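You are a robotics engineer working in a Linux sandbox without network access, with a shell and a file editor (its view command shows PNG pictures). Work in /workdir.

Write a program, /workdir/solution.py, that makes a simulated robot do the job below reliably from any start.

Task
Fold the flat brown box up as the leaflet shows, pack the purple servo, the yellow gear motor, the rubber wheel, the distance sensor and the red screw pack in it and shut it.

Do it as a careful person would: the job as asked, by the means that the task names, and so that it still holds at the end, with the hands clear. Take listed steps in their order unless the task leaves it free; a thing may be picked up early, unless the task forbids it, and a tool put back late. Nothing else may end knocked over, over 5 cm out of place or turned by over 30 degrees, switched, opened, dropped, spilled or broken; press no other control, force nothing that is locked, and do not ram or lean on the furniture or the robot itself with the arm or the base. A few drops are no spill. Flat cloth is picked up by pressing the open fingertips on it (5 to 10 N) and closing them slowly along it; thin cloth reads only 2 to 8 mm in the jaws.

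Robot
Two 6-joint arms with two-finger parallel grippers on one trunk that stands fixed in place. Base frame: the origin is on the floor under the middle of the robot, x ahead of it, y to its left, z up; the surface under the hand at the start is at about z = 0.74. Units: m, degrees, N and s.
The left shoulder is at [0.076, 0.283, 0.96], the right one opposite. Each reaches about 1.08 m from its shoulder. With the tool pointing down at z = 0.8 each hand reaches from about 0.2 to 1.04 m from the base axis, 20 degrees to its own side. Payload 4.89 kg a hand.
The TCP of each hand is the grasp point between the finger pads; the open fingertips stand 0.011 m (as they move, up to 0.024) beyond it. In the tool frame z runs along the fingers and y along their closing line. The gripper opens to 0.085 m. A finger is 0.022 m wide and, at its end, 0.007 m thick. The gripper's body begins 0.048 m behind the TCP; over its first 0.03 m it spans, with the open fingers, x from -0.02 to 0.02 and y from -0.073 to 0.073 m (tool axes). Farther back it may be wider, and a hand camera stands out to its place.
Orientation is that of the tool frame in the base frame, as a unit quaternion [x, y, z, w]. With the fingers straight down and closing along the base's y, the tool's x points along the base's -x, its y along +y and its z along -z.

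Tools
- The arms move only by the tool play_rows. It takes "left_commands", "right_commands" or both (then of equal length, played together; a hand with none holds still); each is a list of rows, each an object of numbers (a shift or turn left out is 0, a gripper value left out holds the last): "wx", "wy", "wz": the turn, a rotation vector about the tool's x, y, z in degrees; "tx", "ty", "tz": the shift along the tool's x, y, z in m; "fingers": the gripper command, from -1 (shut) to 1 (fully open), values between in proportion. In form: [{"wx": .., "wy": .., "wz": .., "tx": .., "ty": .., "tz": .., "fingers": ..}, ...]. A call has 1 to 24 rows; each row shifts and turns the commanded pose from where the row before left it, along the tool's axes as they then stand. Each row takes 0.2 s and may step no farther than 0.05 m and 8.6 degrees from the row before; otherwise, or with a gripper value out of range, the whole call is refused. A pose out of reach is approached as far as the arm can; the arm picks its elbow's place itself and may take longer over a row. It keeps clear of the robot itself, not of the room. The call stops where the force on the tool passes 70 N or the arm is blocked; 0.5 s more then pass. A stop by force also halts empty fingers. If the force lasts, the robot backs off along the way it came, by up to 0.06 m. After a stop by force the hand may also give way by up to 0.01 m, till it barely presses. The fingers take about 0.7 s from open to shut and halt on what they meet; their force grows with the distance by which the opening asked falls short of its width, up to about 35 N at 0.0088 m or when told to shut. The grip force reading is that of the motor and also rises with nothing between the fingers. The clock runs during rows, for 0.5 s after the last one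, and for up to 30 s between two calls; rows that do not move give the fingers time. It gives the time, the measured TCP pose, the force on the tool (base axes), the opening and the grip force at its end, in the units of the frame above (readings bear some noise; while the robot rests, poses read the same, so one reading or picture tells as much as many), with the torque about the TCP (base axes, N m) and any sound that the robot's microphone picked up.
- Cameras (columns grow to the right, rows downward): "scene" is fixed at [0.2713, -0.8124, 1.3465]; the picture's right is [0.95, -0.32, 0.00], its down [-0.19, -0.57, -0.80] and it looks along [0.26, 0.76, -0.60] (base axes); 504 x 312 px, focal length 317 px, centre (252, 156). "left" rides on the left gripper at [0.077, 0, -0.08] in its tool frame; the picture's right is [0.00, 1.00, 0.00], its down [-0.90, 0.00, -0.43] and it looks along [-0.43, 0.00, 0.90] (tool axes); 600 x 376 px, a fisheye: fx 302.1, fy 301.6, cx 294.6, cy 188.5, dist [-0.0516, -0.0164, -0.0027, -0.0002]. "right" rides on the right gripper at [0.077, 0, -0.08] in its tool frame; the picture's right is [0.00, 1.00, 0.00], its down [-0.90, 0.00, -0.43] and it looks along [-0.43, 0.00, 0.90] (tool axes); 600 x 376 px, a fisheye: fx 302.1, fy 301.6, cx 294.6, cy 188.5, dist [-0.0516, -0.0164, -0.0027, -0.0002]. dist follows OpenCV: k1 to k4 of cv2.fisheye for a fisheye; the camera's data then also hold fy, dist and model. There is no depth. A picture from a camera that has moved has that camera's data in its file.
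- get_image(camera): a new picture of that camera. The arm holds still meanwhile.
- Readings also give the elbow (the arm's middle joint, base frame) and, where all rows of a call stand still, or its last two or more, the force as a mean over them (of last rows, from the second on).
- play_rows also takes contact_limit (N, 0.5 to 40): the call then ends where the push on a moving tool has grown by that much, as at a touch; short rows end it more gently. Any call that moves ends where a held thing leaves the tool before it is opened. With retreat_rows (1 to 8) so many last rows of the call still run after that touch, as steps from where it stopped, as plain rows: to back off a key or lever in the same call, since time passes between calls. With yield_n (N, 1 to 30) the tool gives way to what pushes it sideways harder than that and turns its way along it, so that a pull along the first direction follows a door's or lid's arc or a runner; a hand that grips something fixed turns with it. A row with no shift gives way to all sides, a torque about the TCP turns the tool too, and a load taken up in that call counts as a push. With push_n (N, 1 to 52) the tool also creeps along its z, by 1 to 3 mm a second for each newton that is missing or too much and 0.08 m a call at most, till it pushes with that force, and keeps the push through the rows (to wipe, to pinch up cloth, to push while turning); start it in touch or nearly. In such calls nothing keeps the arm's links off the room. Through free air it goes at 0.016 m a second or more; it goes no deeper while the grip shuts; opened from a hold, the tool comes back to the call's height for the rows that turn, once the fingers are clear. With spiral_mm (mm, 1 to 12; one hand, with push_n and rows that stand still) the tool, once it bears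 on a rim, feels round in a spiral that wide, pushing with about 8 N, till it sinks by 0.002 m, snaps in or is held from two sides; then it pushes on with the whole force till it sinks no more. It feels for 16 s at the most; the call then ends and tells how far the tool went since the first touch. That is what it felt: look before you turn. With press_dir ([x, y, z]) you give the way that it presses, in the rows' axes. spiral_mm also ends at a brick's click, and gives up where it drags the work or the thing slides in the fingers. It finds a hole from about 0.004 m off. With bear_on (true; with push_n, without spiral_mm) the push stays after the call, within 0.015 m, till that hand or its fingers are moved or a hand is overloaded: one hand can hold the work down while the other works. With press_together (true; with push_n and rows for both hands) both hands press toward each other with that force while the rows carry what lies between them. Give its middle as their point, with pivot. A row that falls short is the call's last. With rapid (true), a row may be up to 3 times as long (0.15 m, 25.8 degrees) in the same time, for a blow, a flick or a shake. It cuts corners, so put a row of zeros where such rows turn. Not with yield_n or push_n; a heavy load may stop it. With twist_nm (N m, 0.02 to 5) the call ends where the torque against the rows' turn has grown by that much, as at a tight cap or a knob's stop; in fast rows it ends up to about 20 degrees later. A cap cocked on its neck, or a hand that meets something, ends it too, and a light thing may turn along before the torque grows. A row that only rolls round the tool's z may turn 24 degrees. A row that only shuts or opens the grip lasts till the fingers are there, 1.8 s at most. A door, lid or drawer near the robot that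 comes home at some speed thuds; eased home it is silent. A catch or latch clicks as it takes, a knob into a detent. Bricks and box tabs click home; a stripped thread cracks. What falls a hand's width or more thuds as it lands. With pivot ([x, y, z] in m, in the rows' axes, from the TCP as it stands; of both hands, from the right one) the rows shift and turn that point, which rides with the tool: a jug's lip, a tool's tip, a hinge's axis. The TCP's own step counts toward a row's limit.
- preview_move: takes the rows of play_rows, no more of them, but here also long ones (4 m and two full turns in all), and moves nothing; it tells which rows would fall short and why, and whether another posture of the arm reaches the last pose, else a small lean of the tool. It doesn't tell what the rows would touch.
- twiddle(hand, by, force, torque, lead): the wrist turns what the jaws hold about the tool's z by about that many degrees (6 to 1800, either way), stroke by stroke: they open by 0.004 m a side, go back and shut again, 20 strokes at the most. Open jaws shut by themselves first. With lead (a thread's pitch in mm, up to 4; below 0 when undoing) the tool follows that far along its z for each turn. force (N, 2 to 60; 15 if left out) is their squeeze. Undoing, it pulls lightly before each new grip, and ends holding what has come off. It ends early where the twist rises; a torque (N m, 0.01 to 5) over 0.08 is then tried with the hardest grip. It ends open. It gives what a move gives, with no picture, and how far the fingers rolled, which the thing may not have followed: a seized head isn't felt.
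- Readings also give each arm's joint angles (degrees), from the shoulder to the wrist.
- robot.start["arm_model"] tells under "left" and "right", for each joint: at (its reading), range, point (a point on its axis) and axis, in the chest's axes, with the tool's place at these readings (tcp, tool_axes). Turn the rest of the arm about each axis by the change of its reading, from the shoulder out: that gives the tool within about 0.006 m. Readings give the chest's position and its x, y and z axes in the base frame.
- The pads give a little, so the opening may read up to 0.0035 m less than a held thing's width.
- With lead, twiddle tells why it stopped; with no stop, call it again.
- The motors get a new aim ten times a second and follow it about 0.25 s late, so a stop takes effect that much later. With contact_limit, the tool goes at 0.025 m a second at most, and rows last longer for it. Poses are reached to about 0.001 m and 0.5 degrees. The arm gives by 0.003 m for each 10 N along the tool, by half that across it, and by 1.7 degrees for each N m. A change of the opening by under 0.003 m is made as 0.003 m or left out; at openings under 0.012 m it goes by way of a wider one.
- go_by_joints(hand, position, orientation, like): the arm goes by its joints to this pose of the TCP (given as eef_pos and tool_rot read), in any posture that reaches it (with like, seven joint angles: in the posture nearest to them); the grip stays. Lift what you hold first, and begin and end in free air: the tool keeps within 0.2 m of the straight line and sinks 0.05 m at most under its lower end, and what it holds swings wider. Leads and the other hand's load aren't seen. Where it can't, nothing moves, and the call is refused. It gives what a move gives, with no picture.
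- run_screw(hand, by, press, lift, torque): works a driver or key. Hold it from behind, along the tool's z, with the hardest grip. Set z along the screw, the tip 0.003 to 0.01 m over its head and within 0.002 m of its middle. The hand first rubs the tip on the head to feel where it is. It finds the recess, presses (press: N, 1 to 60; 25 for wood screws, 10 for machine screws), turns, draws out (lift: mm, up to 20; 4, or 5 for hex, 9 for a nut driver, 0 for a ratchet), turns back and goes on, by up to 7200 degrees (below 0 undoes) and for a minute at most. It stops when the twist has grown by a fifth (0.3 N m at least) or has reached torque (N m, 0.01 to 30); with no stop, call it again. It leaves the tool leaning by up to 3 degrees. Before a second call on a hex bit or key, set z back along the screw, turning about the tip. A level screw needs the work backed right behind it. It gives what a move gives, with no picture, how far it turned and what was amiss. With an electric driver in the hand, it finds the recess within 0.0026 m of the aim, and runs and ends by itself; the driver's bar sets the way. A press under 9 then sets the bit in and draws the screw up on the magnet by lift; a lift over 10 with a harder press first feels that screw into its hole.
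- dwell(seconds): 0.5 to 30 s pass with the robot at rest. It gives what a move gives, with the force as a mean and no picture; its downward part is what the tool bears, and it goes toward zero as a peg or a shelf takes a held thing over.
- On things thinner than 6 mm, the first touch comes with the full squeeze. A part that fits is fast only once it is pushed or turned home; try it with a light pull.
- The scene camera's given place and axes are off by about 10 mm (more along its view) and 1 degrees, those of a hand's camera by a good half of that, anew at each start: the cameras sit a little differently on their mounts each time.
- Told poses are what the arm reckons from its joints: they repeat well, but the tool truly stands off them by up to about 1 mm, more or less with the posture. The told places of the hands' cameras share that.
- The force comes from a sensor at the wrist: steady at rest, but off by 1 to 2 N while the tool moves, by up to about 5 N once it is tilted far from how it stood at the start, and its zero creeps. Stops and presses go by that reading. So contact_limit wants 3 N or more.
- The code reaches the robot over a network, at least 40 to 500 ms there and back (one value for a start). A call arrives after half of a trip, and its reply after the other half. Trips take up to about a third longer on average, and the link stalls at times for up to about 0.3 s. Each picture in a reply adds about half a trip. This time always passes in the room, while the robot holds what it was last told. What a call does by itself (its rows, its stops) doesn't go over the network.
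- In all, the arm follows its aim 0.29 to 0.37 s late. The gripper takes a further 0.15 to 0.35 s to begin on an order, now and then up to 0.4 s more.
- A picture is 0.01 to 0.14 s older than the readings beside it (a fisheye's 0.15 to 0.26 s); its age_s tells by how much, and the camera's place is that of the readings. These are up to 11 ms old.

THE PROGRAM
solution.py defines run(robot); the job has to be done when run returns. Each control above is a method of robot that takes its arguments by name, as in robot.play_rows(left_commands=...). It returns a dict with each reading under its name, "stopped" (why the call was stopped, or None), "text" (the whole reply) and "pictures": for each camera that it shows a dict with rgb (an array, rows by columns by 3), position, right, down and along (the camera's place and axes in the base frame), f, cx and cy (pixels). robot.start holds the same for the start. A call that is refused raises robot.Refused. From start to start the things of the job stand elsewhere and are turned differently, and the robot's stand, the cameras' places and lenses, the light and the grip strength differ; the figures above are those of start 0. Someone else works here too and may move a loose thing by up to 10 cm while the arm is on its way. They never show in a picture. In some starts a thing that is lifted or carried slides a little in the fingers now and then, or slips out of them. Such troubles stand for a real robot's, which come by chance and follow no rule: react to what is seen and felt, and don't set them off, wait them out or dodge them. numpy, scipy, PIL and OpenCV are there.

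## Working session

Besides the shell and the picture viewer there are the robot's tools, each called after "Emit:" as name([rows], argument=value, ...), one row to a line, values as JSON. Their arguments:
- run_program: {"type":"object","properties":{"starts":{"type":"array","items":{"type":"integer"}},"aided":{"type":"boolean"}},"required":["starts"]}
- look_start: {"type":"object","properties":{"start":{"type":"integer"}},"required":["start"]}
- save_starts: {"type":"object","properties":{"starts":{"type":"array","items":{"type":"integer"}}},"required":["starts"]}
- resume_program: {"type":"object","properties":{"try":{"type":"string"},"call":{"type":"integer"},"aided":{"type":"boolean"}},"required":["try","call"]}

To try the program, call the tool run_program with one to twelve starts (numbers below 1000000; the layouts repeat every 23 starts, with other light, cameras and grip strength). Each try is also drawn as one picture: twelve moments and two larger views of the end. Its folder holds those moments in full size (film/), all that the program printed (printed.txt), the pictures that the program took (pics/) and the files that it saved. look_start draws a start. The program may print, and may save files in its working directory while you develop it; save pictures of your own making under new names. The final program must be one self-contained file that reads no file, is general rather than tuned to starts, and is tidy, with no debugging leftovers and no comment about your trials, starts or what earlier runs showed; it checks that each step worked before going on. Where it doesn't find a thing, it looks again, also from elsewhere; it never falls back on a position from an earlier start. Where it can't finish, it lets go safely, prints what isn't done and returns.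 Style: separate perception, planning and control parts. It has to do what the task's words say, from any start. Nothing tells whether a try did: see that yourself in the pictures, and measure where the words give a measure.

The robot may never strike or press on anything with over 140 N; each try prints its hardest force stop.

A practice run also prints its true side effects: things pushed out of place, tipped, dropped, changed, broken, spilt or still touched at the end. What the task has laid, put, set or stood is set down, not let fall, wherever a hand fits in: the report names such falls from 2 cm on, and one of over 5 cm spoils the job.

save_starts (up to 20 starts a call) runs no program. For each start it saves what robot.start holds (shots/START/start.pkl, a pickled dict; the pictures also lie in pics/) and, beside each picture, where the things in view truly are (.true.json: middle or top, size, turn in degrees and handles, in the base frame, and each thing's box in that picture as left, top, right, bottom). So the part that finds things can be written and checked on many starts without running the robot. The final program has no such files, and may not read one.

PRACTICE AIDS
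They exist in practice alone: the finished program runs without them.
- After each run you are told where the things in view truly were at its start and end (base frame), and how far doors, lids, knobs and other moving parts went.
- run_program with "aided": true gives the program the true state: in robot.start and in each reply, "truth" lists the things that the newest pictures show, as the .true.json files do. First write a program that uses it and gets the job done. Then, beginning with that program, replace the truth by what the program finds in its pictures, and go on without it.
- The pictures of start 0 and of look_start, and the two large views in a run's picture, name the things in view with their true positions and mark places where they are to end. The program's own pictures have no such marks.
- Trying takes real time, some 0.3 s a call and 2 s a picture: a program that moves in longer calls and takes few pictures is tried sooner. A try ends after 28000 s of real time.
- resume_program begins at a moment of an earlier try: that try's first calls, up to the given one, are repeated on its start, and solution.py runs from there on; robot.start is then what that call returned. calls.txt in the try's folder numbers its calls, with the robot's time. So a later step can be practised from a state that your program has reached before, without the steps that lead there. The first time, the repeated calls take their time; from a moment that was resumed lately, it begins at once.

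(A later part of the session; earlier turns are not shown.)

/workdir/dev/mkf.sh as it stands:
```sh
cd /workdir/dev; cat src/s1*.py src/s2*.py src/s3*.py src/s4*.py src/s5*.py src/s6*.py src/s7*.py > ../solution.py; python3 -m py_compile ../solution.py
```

```bash
cd /workdir/dev; sh mkf.sh; cp -r src src_v11; cp ../solution.py ../dev/final_v11.py; cat ../solution.py | sed -n 1,400p
```

```text
"""Fold a flat mailer box, pack five parts into it and shut it, with two arms.

All lengths are millimetres, all angles degrees. The box frame has its origin in
the middle of the box's floor on the table: a runs across the box, b toward its
front wall, z up. A hand's pose is that of its closed fingertips.
"""
import functools
import itertools
import math
from collections import namedtuple

import cv2
import numpy as np
from scipy.linalg import block_diag
from scipy.ndimage import gaussian_filter1d
from scipy.spatial.transform import Rotation

# ------------------------------------------------------------------ geometry

X, Y, Z = np.eye(3)
TABLE = 740.0
HANDS = ("left", "right")
Pose = namedtuple("Pose", "p R")
Block = namedtuple("Block", "centre R half")


class Trouble(Exception):
    """A step could not be done."""


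def other(hand):
    return "right" if hand == "left" else "left"


def sin(angle):
    return math.sin(math.radians(angle))


def cos(angle):
    return math.cos(math.radians(angle))


def length(v):
    return np.linalg.norm(v, axis=-1)


def unit(v):
    return v / np.maximum(length(v), 1e-12)[..., None]


def wrap(angle):
    return (angle + 180.0) % 360.0 - 180.0


def turn(axis, angle):
    """The rotation about a unit axis, for one angle or an array of them."""
    x, y, z = axis
    cross, angle = np.array([[0, -z, y], [z, 0, -x], [-y, x, 0]]), np.radians(angle)[..., None, None]
    return np.eye(3) + np.sin(angle) * cross + (1 - np.cos(angle)) * (cross @ cross)


def heading(angle):
    return np.array([cos(angle), sin(angle), 0.0])


def azimuth(v):
    return math.degrees(math.atan2(v[1], v[0]))


def attitude(camera, lean=0.0, toward=0.0):
    """Fingers down, the camera at an azimuth, the wrist leaning toward another one."""
    upright = np.column_stack([heading(camera), heading(camera - 90.0), -Z])
    return turn(heading(toward + 90.0), lean) @ upright


def raised(pose, height):
    """The pose moved straight up to a height, unless it is above that already."""
    return Pose(np.append(pose.p[:2], max(pose.p[2], height)), pose.R)


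def distance_to(blocks, points):
    """How far each point is from the nearest block."""
    nearest = np.full(points.shape[:-1], 1e3)
    for block in blocks:
        outside = np.abs((points - block.centre) @ block.R) - block.half
        nearest = np.minimum(nearest, length(np.maximum(outside, 0)))
    return nearest


class Frame:
    """A level frame: a place on the table and a turn about the vertical."""

    def __init__(self, x, y, angle, height=0.0):
        self.origin = np.array([x, y, TABLE + height])
        self.angle = float(angle)
        self.R = turn(Z, angle)

    def point(self, local):
        return self.origin + np.asarray(local, float) @ self.R.T

    def local(self, point):
        return (point - self.origin) @ self.R

    def pose(self, local):
        return Pose(self.point(local.p), self.R @ local.R)

    def moved(self, a, b, angle, height=0.0):
        x, y, z = self.point((a, b, height))
        return Frame(x, y, self.angle + angle, z - TABLE)

    def apart(self, frame, radius):
        """How far a point at this radius may lie from its twin in another frame."""
        return length(frame.origin - self.origin) + radius * abs(math.radians(wrap(frame.angle - self.angle)))


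# ----------------------------------------------------- the box and the parts

CARD = 3.0
Panel = namedtuple("Panel", "parent hinge out outline")
Part = namedtuple("Part", "size period grip width slot")


def die_cut():
    """The panels of the flat blank, each after the one that it hangs on."""
    def mirrored(half):
        return half + [(-a, b) for a, b in reversed(half)]

    tab = [(64.5, 197.8), (64, 200.7), (33, 200.7), (32, 197.8)]
    panels = {
        "floor": Panel(None, (0, 0), 0, mirrored([(86.5, -86.5), (86.5, 86.5)])),
        "front wall": Panel("floor", (0, 86.5), 90, mirrored([(86.5, 86.5), (86.5, 140)])),
        "wall top": Panel("front wall", (0, 140), 90, mirrored([(83.7, 140), (83.7, 146.3)])),
        "inner wall": Panel("wall top", (0, 146.3), 90, mirrored([(83.7, 146.3), (81, 197.8), *tab])),
        "back wall": Panel("floor", (0, -86.5), 270, mirrored([(86.5, -86.5), (86.5, -139.7)])),
        "lid": Panel("back wall", (0, -139.7), 270, mirrored([(83.2, -139.7), (83.2, -304)])),
        "flap": Panel("lid", (0, -302.7), 270, mirrored([(78, -302.7), (66, -348)])),
    }
    wing = [(82.5, -146.6), (96.6, -151.5), (110, -165), (120.3, -181.4), (127.4, -198), (127.4, -279.6), (82.5, -297)]
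    ear = [(91, 83.3), (138, 83.3), (138, 122.5), (128, 143.3), (91, 143.3)]
    side = [(86.5, -83.3), (140, -83.3), (140, 83.3), (86.5, 83.3)]
    for name, s, out in (("far", 1, 0), ("near", -1, 180)):
        panels[name + " side"] = Panel("floor", (86.5 * s, 0), out, [(a * s, b) for a, b in side])
        panels[name + " wing"] = Panel("lid", (82.5 * s, -238), out, [(a * s, b) for a, b in wing])
        for end, e in (("front", 1), ("back", -1)):
            panels[f"{name} {end} ear"] = Panel(name + " side", (90 * s, 83.3 * e), 90 * e,
                                                [(a * s, b * e) for a, b in ear])
    return panels


PANELS = die_cut()

# Each part's size, the least turn that leaves it looking the same, where along it the jaws take it,
# how wide it is there, and its place in the box.
PARTS = {
    "purple servo": Part((54, 42, 20), 360, -6, 36, (42, -40, 90)),
    "yellow gear motor": Part((65, 36, 19), 360, -4, 22, (46, 32, 90)),
    "rubber wheel": Part((41, 41, 18), 30, 0, 41, (-30, -36, 0)),
    "distance sensor": Part((46, 22, 18), 180, 0, 20, (-3, 13, 90)),
    "red screw pack": Part((52, 34, 18), 180, 0, 34, (-46, 41, 0)),
}


def family(name):
    """A panel and all that hang on it."""
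    return [name] + [n for child, panel in PANELS.items() if panel.parent == name for n in family(child)]


@functools.cache
def border(name):
    """Points along a panel's outline, in the middle of the card, and the outline's direction at each."""
    corners = np.insert(np.array(PANELS[name].outline, float), 2, CARD / 2, axis=1)
    found = []
    for a, b in zip(corners, np.roll(corners, -1, axis=0)):
        count = math.ceil(length(b - a) / 9)
        found += [(a + (k + 0.5) / count * (b - a), unit(b - a)) for k in range(count)]
    return np.array(found)


def rim(name):
    return border(name)[:, 0]


def tangents(name):
    return border(name)[:, 1]


@functools.cache
def spots(name, spacing):
    """Points spread evenly over a panel."""
    polygon = np.float32(PANELS[name].outline)
    low, high = polygon.min(0), polygon.max(0)
    axes = [a + (np.arange(n) + 0.5) / n * (b - a) for a, b, n in zip(low, high, np.round((high - low) / spacing))]
    return np.array([(a, b, CARD / 2) for a, b in itertools.product(*axes)
                     if cv2.pointPolygonTest(polygon, (a, b), False) > 0]).reshape(-1, 3)


class Box:
    """Where the box is and how far each of its creases is folded."""

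    def __init__(self, frame, angles=None):
        self.frame = frame
        self.angles = angles or dict.fromkeys(PANELS, 0.0)

    def folded(self, angles):
        return Box(self.frame, {**self.angles, **angles})

    def placed(self):
        """For each panel, the motion that takes its points from the flat blank to the base frame."""
        poses = {None: Pose(self.frame.origin, self.frame.R)}
        for name, panel in PANELS.items():
            hinge, parent = np.array([*panel.hinge, CARD / 2]), poses[panel.parent]
            fold = turn(heading(panel.out - 90), self.angles[name])
            poses[name] = Pose(parent.p + parent.R @ hinge - parent.R @ fold @ hinge, parent.R @ fold)
        return poses

    def points(self, name, flat):
        """Where points of the flat blank are now; for arrays of angles, a set of points for each."""
        p, R = self.placed[name]
        return p[..., None, :] + np.asarray(flat, float) @ np.swapaxes(R, -1, -2)

    def hinge(self, name):
        """A point on a panel's crease, and the axis that it folds about."""
        panel = PANELS[name]
        return self.points(name, [*panel.hinge, CARD / 2]), self.placed[name].R @ heading(panel.out - 90)

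    def contains(self, point):
        return np.abs(self.frame.local(point)[:2]).max() < 75

    def blocks(self, names=PANELS):
        """Those of the panels that stand up from the table."""
        blocks = []
        for name in names:
            if self.points(name, rim(name))[:, 2].max() > TABLE + 8:
                low, high = rim(name).min(0), rim(name).max(0)
                blocks.append(Block(self.points(name, (low + high) / 2)[0], self.placed[name].R,
                                    (high - low + CARD * Z) / 2))
        return blocks


class Scene:
    """What is known of the things on the table."""

    def __init__(self):
        self.box = None
        self.parts = {}
        self.home = None
        self.table = None
        self.obstacles = []

    def mark_table(self):
        """Notes the blank's place; the table reaches at least as far as the things that lie on it."""
        self.home = self.box.frame
        points = [point for name in PANELS for point in self.box.points(name, rim(name))]
        points += [block.centre for block in self.part_blocks() + self.obstacles]
        self.table = cv2.convexHull(np.float32([point[:2] for point in points]))

    def on_table(self, points):
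        return all(cv2.pointPolygonTest(self.table, (x, y), False) >= 0 for x, y, _ in points)

    def part_blocks(self, without=()):
        return [Block(frame.point(PARTS[name].size[2] / 2 * Z), frame.R, np.array(PARTS[name].size) / 2)
                for name, frame in self.parts.items() if name not in without]

    def move_box(self, box):
        """What lies in the box goes along with it."""
        old = self.box.frame
        for name in filter(self.is_packed, PARTS):
            a, b, height = old.local(self.parts[name].origin)
            self.parts[name] = box.frame.moved(a, b, self.parts[name].angle - old.angle, height)
        self.box = box

    def is_packed(self, name):
        return name in self.parts and self.box.contains(self.parts[name].origin)


# ------------------------------------------------------------------ the arms

TIP = 24.0          # closed fingertips beyond the TCP
MAX_GAP = 85.0
PAD = 11.0          # half a finger's width
NAIL = 6.35         # a fingertip's thickness
KNUCKLE = 13.0      # a finger's thickness above its tip
STAND = (158, 802)  # front and top of the plate that bears both arms

# The robot's body as spheres. Links: how many, radius, and the room that the robot keeps round them.
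LINK_SPHERES = {"base": (3, 60, 26), "shoulder": (3, 60, 26), "upper arm": (8, 50, 26), "elbow": (3, 55, 20),
                "forearm": (9, 38, 20), "wrist 1": (4, 40, 20), "wrist 2": (3, 40, 20), "wrist 3": (5, 40, 14)}
# Hand: tool x, tool y, height above the fingertips, radius, and its share in a jaw's travel.
HAND_SPHERES = np.array(
    [(0, 0, 103, 36, 0), (-33, 0, 130, 24, 0), (50, 0, 125, 18, 0), (80, 16, 120, 19, 0), (80, -16, 120, 19, 0)]
    + [(0, s * y, height, radius, s * share) for s in (1, -1) for y, height, radius, share in
       ((45, 92, 20, 0.2), (28, 70, 19, 0.6), (13, 50, 14, 1), (1, 32, 12, 1), (1, 12, 12, 1))])
LINK_OF = np.array([name for name, (count, _, _) in LINK_SPHERES.items() for _ in range(count)]
                   + ["finger" if height < 60 else "hand" for height in HAND_SPHERES[:, 2]])
RADIUS = np.array([r for count, r, _ in LINK_SPHERES.values() for _ in range(count)] + list(HAND_SPHERES[:, 3]))
PADDED = RADIUS + [LINK_SPHERES[name][2] if name in LINK_SPHERES else 5 for name in LINK_OF]
FINGERS = LINK_OF == "finger"
OUTER = np.isin(LINK_OF, ["wrist 1", "wrist 2", "wrist 3", "hand", "finger"])
OWN_PAIRS = np.nonzero(np.outer(np.isin(LINK_OF, ["base", "shoulder", "upper arm"]), OUTER)
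                       | np.outer(LINK_OF == "forearm", LINK_OF == "hand"))


def shortening(gap):
    """How far the fingertips draw back as the jaws open."""
    return 57.0 - math.sqrt(57.0**2 - (gap / 2 - 5.5)**2)


def hand_body(p, R, gap):
    """The centres of the hand's spheres, for arrays of poses."""
    x, y, height, _, share = HAND_SPHERES.T
    local = np.column_stack([x, y + share * gap / 2, -height - np.abs(share) * shortening(gap)])
    return p[..., None, :] + local @ np.swapaxes(R, -1, -2)


def room_between(first, second):
    """The clearance between each of the first and each of the second postures of the two arms."""
    a, b = (np.float32(centres.reshape(-1, 3) - TABLE * Z) for centres in (first, second))
    squared = np.sum(a * a, 1)[:, None] + np.sum(b * b, 1) - 2 * a @ b.T
    apart = np.sqrt(np.maximum(squared, 0)).reshape(len(first), len(PADDED), len(second), len(PADDED))
    return ((apart - np.float32(PADDED)).min(3) - PADDED[:, None]).min(1)


class Arm:
    """Kinematics of one arm in its elbow-up posture."""

    def __init__(self, model, chest, side):
        point = np.array(model["point"]) * 1000 + chest
        self.side = side
        self.base = point[0]
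        self.upper = length(np.cross(point[3] - point[1], model["axis"][1]))
        self.fore = length(point[4] - point[3])
        self.offset = abs((point[5] - point[0]) @ np.array(model["axis"][1]))
        self.wrist = length(np.cross(point[6] - point[5], model["axis"][6]))
        self.tool = abs((point[5] - chest - np.array(model["tcp"]) * 1000) @ np.array(model["axis"][6])) + TIP
        self.range = np.delete(np.array(model["range"]), 2, axis=0)

    def wrist_axes(self, p, along):
        """The wrist's centre, the shoulder's pan, the level axis of the arm's plane and the axis of wrist 2."""
        centre = p - self.tool * along
        d = centre - self.base
        radius = np.maximum(np.hypot(d[..., 0], d[..., 1]), self.offset + 1)
        pan = np.arctan2(d[..., 1], d[..., 0]) + self.side * np.arcsin(self.offset / radius)
        out = np.stack([np.cos(pan), np.sin(pan), 0 * pan], -1)
        return centre, pan, out, unit(np.cross(along, np.cross(Z, out)))

    def roll(self, p, R):
        w = self.wrist_axes(p, R[..., 2])[3]
        return self.side * np.arctan2(-np.sum(w * R[..., 1], -1), -np.sum(w * R[..., 0], -1))

    def body(self, p, R, gap):
        """For arrays of poses: the spheres' centres, and how far the arm is from its limits and from itself."""
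        along = R[..., 2]
        centre, pan, out, w = self.wrist_axes(p, along)
        n = -self.side * np.cross(Z, out)
        knee = centre - self.wrist * w
        r, z = np.sum((knee - self.base) * out, -1), (knee - self.base)[..., 2]
        span = np.hypot(r, z)
        bend = np.arccos(np.clip((span**2 - self.upper**2 - self.fore**2) / (2 * self.upper * self.fore), -1, 1))
        lift = np.arctan2(r, z) - np.arctan2(self.fore * np.sin(bend), self.upper + self.fore * np.cos(bend))
        pitch = lift + bend + np.pi / 2 - np.arctan2(np.sum(w * out, -1), w[..., 2])
        swing = np.arccos(np.clip(np.sum(along * n, -1), -1, 1))
        joints = np.degrees(np.stack([-self.side * pan, lift, bend, pitch, swing, self.roll(p, R)], -1))

        base = self.base + 0 * out
        upper = self.upper * (np.sin(lift)[..., None] * out + np.cos(lift)[..., None] * Z)
        elbow, end = base + upper + 7 * n, knee + (7 - self.offset) * n
        rods = [(base - 100 * Z, base + 20 * Z), (base + 38 * n, base + 158 * n),
                (base + 138 * n + 0.12 * upper, base + 138 * n + 0.9 * upper), (elbow + 20 * n, elbow + 140 * n),
                (elbow + 0.1 * (end - elbow), elbow + 0.92 * (end - elbow)), (end - 25 * n, end + 90 * n),
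                (knee - 10 * w, knee + 70 * w), (centre - 20 * along, centre + 115 * along)]
        links = [np.linspace(a, b, count, axis=-2) for (a, b), (count, _, _) in zip(rods, LINK_SPHERES.values())]
        centres = np.concatenate(links + [hand_body(p, R, gap)], -2)

        i, j = OWN_PAIRS
        own = (length(centres[..., i, :] - centres[..., j, :]) - PADDED[i] - PADDED[j]).min(-1)
        travel = np.minimum(joints - self.range[:, 0], self.range[:, 1] - joints).min(-1)
        stand = (length(np.maximum(centres[..., OUTER, ::2] - STAND, 0)) - PADDED[OUTER]).min(-1)
        return centres, np.minimum.reduce([own, stand, 4 * (travel - 3), self.upper + self.fore - span - 5])

    def between(self, start, end):
        """Poses on a straight line, with the last joint turning the way that its range allows."""
        first, last = (math.degrees(self.roll(*pose)) for pose in (start, end))
        count = math.ceil(max(2, abs(last - first) / 16, length(end.p - start.p) / 40))
        poses = []
        for s in np.linspace(0, 1, count + 1)[1:]:
            p, along = start.p + s * (end.p - start.p), unit(start.R[:, 2] + s * (end.R[:, 2] - start.R[:, 2]))
            x = turn(along, -self.side * (first + s * (last - first))) @ -self.wrist_axes(p, along)[3]
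            poses.append(Pose(p, np.column_stack([x, np.cross(along, x), along])))
        return poses


# ------------------------------------------------------ perception: pictures

CAMERAS = ("scene", *HANDS)
# A rig holds how each camera truly sits (shift and turn, in its told axes), and the inverse covariance of that.
Rig = namedtuple("Rig", "mounts certainty")
TOLD_RIG = Rig(np.zeros((3, 6)), np.diag(np.array([7, 7, 14, 0.7, 0.7, 0.7] + 2 * [4, 4, 8, 0.4, 0.4, 0.4])**-2))
FIELD = 59.0        # how far off its axis a lens still sees
POSE_ERROR = 0.7    # how far an arm may stand off its told pose
```

```bash
cd /workdir/dev; cat src/s6_control.py src/s7_job.py
```

```text
# ------------------------------------------------------------------- control

GIVE = 0.42         # how far a fingertip lags behind its aim, for each newton against it


def tip_pose(reading, hand):
    R = Rotation.from_quat(reading[hand + "_tool_rot"]).as_matrix()
    return Pose(np.array(reading[hand + "_eef_pos"]) * 1000 + TIP * R[:, 2], R)


def rows_between(start, end, step):
    a, b = (pose.p - TIP * pose.R[:, 2] for pose in (start, end))
    twist = Rotation.from_matrix(start.R.T @ end.R).as_rotvec()
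    count = math.ceil(max(length(b - a) / step, math.degrees(length(twist)) / 8.0) - 0.02)
    rows, R = [], start.R
    for _ in range(count):
        values = [*(R.T @ (b - a) / count / 1000), *np.degrees(twist / count)]
        rows.append({key: float(v) for key, v in zip(("tx", "ty", "tz", "wx", "wy", "wz"), values)})
        R = R @ cv2.Rodrigues(twist / count)[0]
    return rows


def jaw_command(gap):
    return float(np.clip(2 * gap / MAX_GAP - 1, -1, 1))


class Hands:
    """Moves the hands by rows. It keeps each hand's aim, and its trail since it was last in free air."""

    def __init__(self, robot):
        self.robot = robot
        self.reading = robot.start
        self.aim = {hand: self.pose(hand) for hand in HANDS}
        self.trail = {hand: [] for hand in HANDS}

    def pose(self, hand):
        return tip_pose(self.reading, hand)

    def force(self, hand):
        return np.array(self.reading[hand + "_force"])

    def gap(self, hand):
        return max(self.reading[hand + "_finger_gap"] * 1000, 0.0)

    def holds(self, hand):
        return self.gap(hand) > 8 and self.reading[hand + "_grasp_force"] > 8

    def reckon_aim(self, hand):
        """Takes the aim from where the hand is and what it pushes against."""
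        self.aim[hand] = Pose(self.pose(hand).p - GIVE * self.force(hand), self.pose(hand).R)

    def play(self, hand, rows, **options):
        """Tells whether all rows ran."""
        for first in range(0, len(rows), 24):
            try:
                self.reading = self.robot.play_rows(**{hand + "_commands": rows[first:first + 24]}, **options)
            except self.robot.Refused as refusal:
                raise Trouble(f"the {hand} arm refused a move: {refusal}") from None
            if self.reading["stopped"]:
                return False
        return True

    def follow(self, hand, poses, step, limit=None, gap=None):
        """Passes through the poses, by at most a step in each row; tells whether it got to the last."""
        rows = [row for a, b in itertools.pairwise([self.aim[hand], *poses]) for row in rows_between(a, b, step)]
        if gap is not None and abs(gap - self.gap(hand)) > 2:
            rows += [{} for _ in range(3 - len(rows))]
            for row, opening in zip(rows, np.linspace(self.gap(hand), gap, len(rows) + 1)[1:]):
                row["fingers"] = jaw_command(opening)
        done = not rows or self.play(hand, rows + [{}], **({"contact_limit": limit} if limit else {}))
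        self.aim[hand] = poses[-1] if done and poses else self.pose(hand)
        return done

    def travel(self, hand, poses, step=40.0):
        """Moves through free air."""
        done = self.follow(hand, poses, step)
        self.aim[hand], self.trail[hand] = self.pose(hand), []
        if not done or length(self.aim[hand].p - poses[-1].p) > 8:
            raise Trouble(f"the {hand} hand did not arrive")

    def trace(self, hand, poses, step=8.0, limit=35):
        """Moves in touch with the work."""
        self.trail[hand] += [self.aim[hand], *poses]
        if not self.follow(hand, poses, step, limit) or length(self.pose(hand).p - poses[-1].p) > 20:
            raise Trouble(f"the {hand} hand is blocked")

    def squeeze_along(self, hand, pose, gap):
        """Moves while the jaws close. Card that gives way between them ends a call, so it goes on after that."""
        self.trail[hand] += [self.aim[hand], pose]
        for _ in range(4):
            self.follow(hand, [pose], 6.0, 40, gap)
            if length(self.pose(hand).p - pose.p) < 6:
                return
            self.reckon_aim(hand)
        raise Trouble(f"the {hand} hand is blocked")

    def descend(self, hand, pose):
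        """Comes down to a pose, feeling its way over the last part."""
        above = raised(pose, max(pose.p[2] + 12, TABLE + 62))
        self.trail[hand] += [self.aim[hand], above]
        if not self.follow(hand, [above], 30.0):
            raise Trouble(f"the {hand} hand is blocked")
        self.trace(hand, [pose], limit=8)

    def shift(self, hand, by, step, limit=None):
        return self.follow(hand, [Pose(self.aim[hand].p + by, self.aim[hand].R)], step, limit)

    def rise(self, hand, height=HOVER):
        """Lifts the hand off its work."""
        if self.force(hand)[2] > 12:
            self.shift(hand, 25 * Z, 12.0)
            self.aim[hand] = self.pose(hand)
        self.travel(hand, [raised(self.aim[hand], TABLE + height)], 25.0)

    def back_out(self, hand):
        """Goes back along the trail, from its first pose that is near the hand."""
        if self.trail[hand]:
            apart = length(stacked(self.trail[hand]).p - self.pose(hand).p)
            here = np.argmax(apart < apart.min() + 5)
            self.reckon_aim(hand)
            self.follow(hand, self.trail[hand][:here][::-1], 12.0, 40)
            self.aim[hand] = self.pose(hand)
        self.rise(hand)

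    def set_gap(self, hand, gap):
        """Opens or shuts the jaws; tells the opening that they come to."""
        self.play(hand, [{"fingers": jaw_command(gap)}])
        return self.gap(hand)

    def press(self, hand, force, by=0 * Z, step=3.0, wait=2):
        """Presses straight down, shifts sideways under that push, and keeps it up."""
        p, R = self.pose(hand)
        rows = rows_between(Pose(p, R), Pose(p + by * (X + Y), R), step) + [{}] * wait
        self.play(hand, rows, push_n=force, press_dir=(R.T @ -Z).tolist(), bear_on=True)
        self.aim[hand] = self.pose(hand)

    def bear_down(self, hand, force):
        """Holds the card down while the other hand works."""
        before = self.force(hand)
        self.press(hand, force, wait=10)
        # The arm bends sideways as it presses; unrelieved, that would drag the card along.
        self.press(hand, force, GIVE * (self.force(hand) - before))
        if self.force(hand)[2] < 0.6 * force:
            raise Trouble(f"the {hand} hand finds nothing to hold down")

    def skim(self, hand, bearing=3.5):
        """Feels for the table and bears on it lightly."""
        before = self.force(hand)[2]
        self.shift(hand, (TABLE - 1.5 - self.aim[hand].p[2]) * Z, 0.5)
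        excess = self.force(hand)[2] - before - bearing
        if abs(excess) > 1.2:
            self.shift(hand, 0.35 * excess * Z, 0.5)

    def lever(self, hand, arc, free):
        """Carries an edge along an arc, pressed against it; tells from the force in free air whether it slipped off."""
        inward = unit((arc[-1].p - arc[0].p) * (X + Y))
        preload = (free - self.force(hand)) @ inward
        missing = np.clip(PRELOAD - GIVE * preload, -3, 4)
        self.trace(hand, [Pose(p + missing * inward, R) for p, R in [self.aim[hand], *arc[1:]]], 20.0, None)
        return preload > 4 and (free - self.force(hand)) @ inward < 2.5


# ------------------------------------------------------------------- the job

TRIES = 4
HOLD_FORCE = 45
SLIDE_FORCE = 10
LOCKED_WALL = 12.0  # most that the front wall measures across once its tabs are home


class Job:
    """The steps of the job, each tried again until it is seen to have worked."""

    def __init__(self, robot):
        chest = np.array(robot.start["chest position"]) * 1000
        arms = {hand: Arm(robot.start["arm_model"][hand], chest, side) for hand, side in zip(HANDS, (1, -1))}
        self.scene = Scene()
        self.hands = Hands(robot)
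        self.eyes = Eyes(robot, arms, self.hands, self.scene)
        self.planner = Planner(arms, self.scene)

    # Moves that all steps share

    def go(self, targets, step=40.0):
        poses = {hand: self.hands.aim[hand] for hand in HANDS}
        gaps = {hand: self.hands.gap(hand) for hand in HANDS}
        loads = {hand: 28 * self.hands.holds(hand) for hand in HANDS}
        for hand, way in self.planner.arrange(poses, gaps, loads, targets):
            self.hands.travel(hand, way, step)

    def legs(self, stroke):
        return [[self.scene.box.frame.pose(pose) for pose in leg] for leg in stroke.legs]

    def ready(self, strokes):
        """Brings each hand over its stroke, the others aside; tells whether the box is still where it was."""
        self.go({**PARK, **{hand: raised(self.legs(stroke)[0][0], TABLE + HOVER) for hand, stroke in strokes.items()}})
        for hand, stroke in strokes.items():
            if abs(self.hands.gap(hand) - stroke.gap) > 2:
                self.hands.set_gap(hand, stroke.gap)
        return self.eyes.watch_box() < 12

    def let_go(self):
        """Frees both hands from whatever they are doing, the working one before the one that holds."""
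        for hand in sorted(HANDS, key=lambda hand: self.hands.force(hand)[2]):
            if self.hands.trail[hand] and 3 < self.hands.gap(hand) < 70:
                self.hands.set_gap(hand, self.hands.gap(hand) + 15)
            self.hands.back_out(hand)

    def persist(self, step):
        """Runs a step until it reports success, looking afresh after any trouble."""
        reason = "it did not hold"
        for attempt in range(TRIES):
            try:
                if step(attempt):
                    return
            except Trouble as trouble:
                reason = str(trouble)
                self.let_go()
                self.look_round()
        raise Trouble(reason)

    # Finding things

    def look_from(self, poses):
        """Takes pictures from those of the poses that a hand can get to."""
        views = []
        for targets in poses:
            try:
                self.go({**PARK, **targets})
            except Trouble:
                continue
            views += self.eyes.views(targets)
        return views

    def overview(self):
        views = self.eyes.views(["scene"])
        for poses in overviews():
            views += self.look_from(poses)
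            if self.eyes.find_all(views):
                break
        if self.scene.box is None:
            raise Trouble("the flat box is not to be seen")
        return views

    def survey(self):
        """Finds the things and calibrates the cameras on the blank, which must keep its place meanwhile."""
        for hand in HANDS:
            self.hands.travel(hand, [raised(self.hands.aim[hand], TABLE + 330)])
            self.hands.set_gap(hand, 0)
        for _ in range(TRIES):
            views = self.overview() + self.look_from(self.planner.close_views())
            self.go(PARK)
            last = self.eyes.views(CAMERAS)
            if self.eyes.find_box(last) < 15:
                self.eyes.calibrate(views + last, self.scene.box)
                self.eyes.find_parts(views + last)
                self.scene.mark_table()
                return
        raise Trouble("the box does not stay in place")

    def look_round(self):
        """Looks for the box and the parts anew, from high up and then from elsewhere."""
        views = self.eyes.views(["scene"])
        for poses in overviews():
            views += self.look_from(poses)
            self.eyes.find_box(views)
            if self.eyes.find_parts(views) == set(PARTS):
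                break

    # Folding

    def plan(self, task, shunned=None):
        """Brings the hands to a task, after dragging the box elsewhere if it is cramped where it is."""
        for _ in range(TRIES):
            cost, hand, stroke, aid = self.planner.pair(task, self.scene.box, shunned)
            drag = self.planner.relocation(cost, lambda box: self.planner.pair(task, box, shunned)[0])
            if drag:
                self.drag(*drag)
            elif hand is None:
                raise Trouble("the arms have no room for it")
            elif self.ready({hand: stroke, other(hand): aid}):
                return hand, stroke, aid
        raise Trouble("the box does not stay in place")

    def drag(self, hand, stroke, shift):
        if self.ready({hand: stroke}):
            (entry,), way = self.legs(stroke)
            self.hands.descend(hand, entry)
            if self.hands.set_gap(hand, 0) < 1:
                raise Trouble("the wall is not in the jaws")
            self.hands.trace(hand, way, limit=15)
            self.scene.move_box(Box(self.scene.box.frame.moved(*shift), self.scene.box.angles))
            self.hands.set_gap(hand, stroke.gap)
            self.hands.rise(hand)
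            self.eyes.watch_box()

    def fold(self, make_task, work):
        """One hand holds the card down while the other works. Retries fold farther, or swap the hands."""
        shunned = None

        def step(attempt):
            nonlocal shunned
            task = make_task(5 * attempt)
            hand, stroke, aid = self.plan(task, shunned)
            shunned = hand
            self.hands.descend(other(hand), self.legs(aid)[0][0])
            self.hands.bear_down(other(hand), HOLD_FORCE)
            self.eyes.expect({name: usual for name, (_, usual) in task.outcome.items()})
            self.hands.descend(hand, self.legs(stroke)[0][0])
            work(hand, self.legs(stroke), task)
            self.hands.rise(hand)
            self.hands.rise(other(hand))
            shunned = hand if attempt else None
            return self.check(task, 3 * attempt)

        self.persist(step)

    def check(self, task, slack):
        self.eyes.watch_box()
        return all(self.scene.box.angles[name] >= least - slack for name, (least, _) in task.outcome.items())

    def push(self, hand, legs, _task):
        for leg in legs[1:]:
            self.hands.trace(hand, leg, 10.0, None)

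    def crease(self, hand, legs, task):
        """An edge that slips off the fingertip stays a little raised, so the next pass gets under it."""
        entry, arc = legs[:2]
        for _ in range(TRIES):
            self.hands.trace(hand, entry, limit=8)
            free = self.hands.force(hand)
            self.hands.skim(hand)
            if not self.hands.shift(hand, (arc[0].p - self.hands.aim[hand].p) * (X + Y), 2.0, 40):
                raise Trouble("the fingertip digs into the table")
            if not self.hands.lever(hand, arc, free):
                return self.push(hand, legs[1:], task)
            self.hands.travel(hand, [raised(entry[-1], arc[-1].p[2])], 20.0)
        raise Trouble("the edge slips off the fingertip")

    def lock(self, hand, legs, _task):
        for pose, (_, _, gap, _) in zip(legs[1], STRADDLE[1:]):
            self.hands.squeeze_along(hand, pose, gap)
        if self.hands.set_gap(hand, 0) > LOCKED_WALL:
            # The tabs drag on the floor; pulling outward adds to the force of the inner jaw.
            self.hands.shift(hand, 12 * self.scene.box.frame.R @ Y, 2.0, 30)
            self.hands.follow(hand, legs[1][-1:], 3.0, 30)
        across = self.hands.gap(hand)
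        self.hands.set_gap(hand, 30)
        if not 6 < across < LOCKED_WALL:
            raise Trouble("the inner wall did not go home")

    def fold_sides(self):
        def side(name):
            return lambda more: crease_task(name, 53.5, 42, 172 + more, (76, 82), (0, 25, -25, 55, -55))

        for name in sorted(("far side", "near side"), key=lambda n: self.planner.pair(side(n)(0), self.scene.box)[0]):
            self.fold(side(name), self.crease)

    def fold_ears(self, end, over, outcome):
        for name in (f"far {end} ear", f"near {end} ear"):
            self.fold(lambda more: ear_task(name, self.scene.box, over + more, outcome), self.push)

    def turn_ears_in(self):
        self.fold_ears("front", 145, (55, 75))
        self.fold_ears("back", 110, (30, 52))

    def fold_front(self):
        self.fold(lambda _: curl_task(25 if self.scene.box.angles["front wall"] > 20 else 0), self.crease)
        self.fold(lambda more: crease_task("front wall", 55, 41, 92 + more, (35, 48), clear=42), self.crease)
        self.fold(lambda _: lock_task(), self.lock)
        self.scene.box = self.scene.box.folded(dict.fromkeys(LOCKED, 90.0))

    def fold_back(self):
        """The back ears must stand square, or they block the back wall; the side walls can bear that only now."""
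        self.fold_ears("back", 172, (82, 88))
        offsets = (0, 16, -16, 32, -32)
        for name in ("far wing", "near wing"):
            self.fold(lambda more: crease_task(name, 43.5, 33, 176 + more, (84, 91), offsets), self.crease)
        self.fold(lambda more: crease_task("flap", 45.3, 34, 102 + more, (40, 51)), self.crease)
        self.fold(lambda _: lid_task(), self.push)
        self.fold(lambda _: back_wall_task(), self.push)

    # Packing

    def slide(self, name, hand, stroke):
        frame = self.scene.parts[name]
        start, end = (frame.pose(leg[0]) for leg in stroke.legs)
        self.go({**PARK, hand: raised(start, TABLE + HOVER)})
        self.hands.set_gap(hand, 0)
        if self.eyes.watch_part(name, hand, frame) and frame.apart(self.scene.parts[name], 15) < 20:
            self.hands.descend(hand, raised(self.scene.parts[name].pose(stroke.legs[0][0]), TABLE + 55))
            self.hands.press(hand, SLIDE_FORCE, wait=20)
            self.hands.press(hand, SLIDE_FORCE, end.p - start.p, 5.0)
            self.hands.rise(hand)
            self.eyes.watch_part(name, hand, frame)

    def make_room(self, name):
        """Slides a part that no hand can take into the open, or else drags the box away from it."""
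        frame = self.scene.parts[name]
        if slide := self.planner.retrieval(name):
            self.slide(name, *slide)
        elif not self.scene.is_packed(name) and (
                drag := self.planner.relocation(np.inf, lambda box: self.planner.transfer(name, frame, box)[0])):
            self.drag(*drag)
        else:
            raise Trouble(f"no hand has room to take the {name}")

    def pick(self, name):
        """Takes a part; tells the hand, the grasp and where in the box the part is to go."""
        for _ in range(TRIES):
            if name not in self.scene.parts:
                raise Trouble(f"the {name} is not to be seen")
            frame = self.scene.parts[name]
            _, hand, grasp, slot = self.planner.transfer(name, frame, self.scene.box)
            if hand is None:
                self.make_room(name)
                continue
            self.go({**PARK, hand: raised(frame.pose(grasp.legs[0][0]), TABLE + HOVER)})
            self.hands.set_gap(hand, grasp.gap)
            if self.eyes.watch_part(name, hand, frame) and frame.apart(self.scene.parts[name], 15) < 9:
                self.hands.descend(hand, self.scene.parts[name].pose(grasp.legs[0][0]))
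                self.hands.set_gap(hand, 0)
                if not self.hands.holds(hand):
                    raise Trouble(f"the {name} is not in the jaws")
                del self.scene.parts[name]
                return hand, grasp, slot
        raise Trouble(f"the {name} does not stay in place")

    def lower(self, hand, target):
        """Brings a part down till it bears, and lets go of it unless that is too high for the lid."""
        self.hands.travel(hand, [raised(target, TABLE + CARRY)])
        if self.hands.follow(hand, [raised(target, target.p[2] + 5)], 4.0, 6):
            self.hands.shift(hand, -6.5 * Z, 1.2, 5)
        if self.hands.pose(hand).p[2] > target.p[2] + 28:
            self.hands.rise(hand, CARRY)
            raise Trouble("something is in the way")
        self.hands.set_gap(hand, self.hands.gap(hand) + 9)
        self.hands.rise(hand)

    def carry(self, hand, target):
        self.go({hand: raised(target, TABLE + CARRY)}, 25.0)
        if not self.hands.holds(hand):
            raise Trouble("the part slipped out of the jaws")

    def place(self, name, hand, grasp, slot):
        """Sets a part into the box; if that cannot be done, it goes back to where it was taken."""
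        def target():
            return self.scene.box.frame.moved(*slot).pose(grasp.legs[0][0])

        source = self.hands.aim[hand]
        try:
            self.hands.rise(hand, CARRY)
            for _ in range(TRIES):
                self.carry(hand, target())
                if self.eyes.watch_box() < 12:
                    break
            self.lower(hand, target())
        except Trouble:
            if self.hands.holds(hand):
                self.carry(hand, source)
                self.lower(hand, source)
            raise
        if not self.eyes.watch_part(name, hand, self.scene.box.frame):
            self.look_round()

    def pack(self, name):
        """A part that slips and falls into the box is taken up and set down again, if the jaws find room."""
        def step(_):
            self.place(name, *self.pick(name))
            return self.scene.is_packed(name)

        try:
            self.persist(step)
        except Trouble:
            if not self.scene.is_packed(name):
                raise

    # Shutting

    def shut(self):
        def step(_):
            task = shut_task()
            hand, stroke, aid = self.plan(task)
            for mover, legs in ((other(hand), self.legs(aid)), (hand, self.legs(stroke))):
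                self.hands.descend(mover, legs[0][0])
                self.hands.trace(mover, legs[1], limit=25)
            self.hands.trace(other(hand), self.legs(aid)[2])
            self.scene.box = self.scene.box.folded({"back wall": 90.0, "lid": 59.0})
            self.eyes.watch_box()
            self.eyes.expect({"back wall": 90, "lid": 90})
            self.hands.trace(hand, self.legs(stroke)[1][-1:])
            for tuck, lower in zip(self.legs(aid)[3:], self.legs(stroke)[2:]):
                self.hands.trace(other(hand), tuck, 5.0, 25)
                self.hands.trace(hand, lower, 3.0, 25)
            self.hands.shift(hand, 15 * Z, 4.0)
            for mover in HANDS:
                self.hands.rise(mover, 2 * HOVER)
            self.scene.box = self.scene.box.folded({"flap": 90.0})
            return self.check(task, 0)

        self.persist(step)
        self.seat_lid()

    def seat_lid(self):
        """Only friction holds the lid, which may have come up a little at its front."""
        cost, hand, stroke = self.planner.single(presses(), self.scene.box.frame, [])
        if cost < np.inf and self.ready({hand: stroke}):
            self.hands.follow(hand, [raised(self.legs(stroke)[0][0], TABLE + 75)], 20.0)
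            self.hands.follow(hand, self.legs(stroke)[0], 3.0, 8)
            self.hands.rise(hand)

    def run(self):
        steps = [("find the things", self.survey), ("fold the sides", self.fold_sides),
                 ("turn the ears in", self.turn_ears_in), ("lock the front wall", self.fold_front),
                 ("fold the wings, the flap and the back wall", self.fold_back),
                 *((f"pack the {name}", functools.partial(self.pack, name)) for name in PARTS),
                 ("shut the lid", self.shut)]
        for done, (_, step) in enumerate(steps):
            try:
                step()
            except Trouble as trouble:
                print(f"Not done, as {trouble}: " + "; ".join(label for label, _ in steps[done:]))
                break
        else:
            print("The box is folded, packed and shut.")
        try:
            self.let_go()
            self.go(PARK)
        except Trouble as trouble:
            print(f"The hands are not parked, as {trouble}.")


def run(robot):
    Job(robot).run()
```

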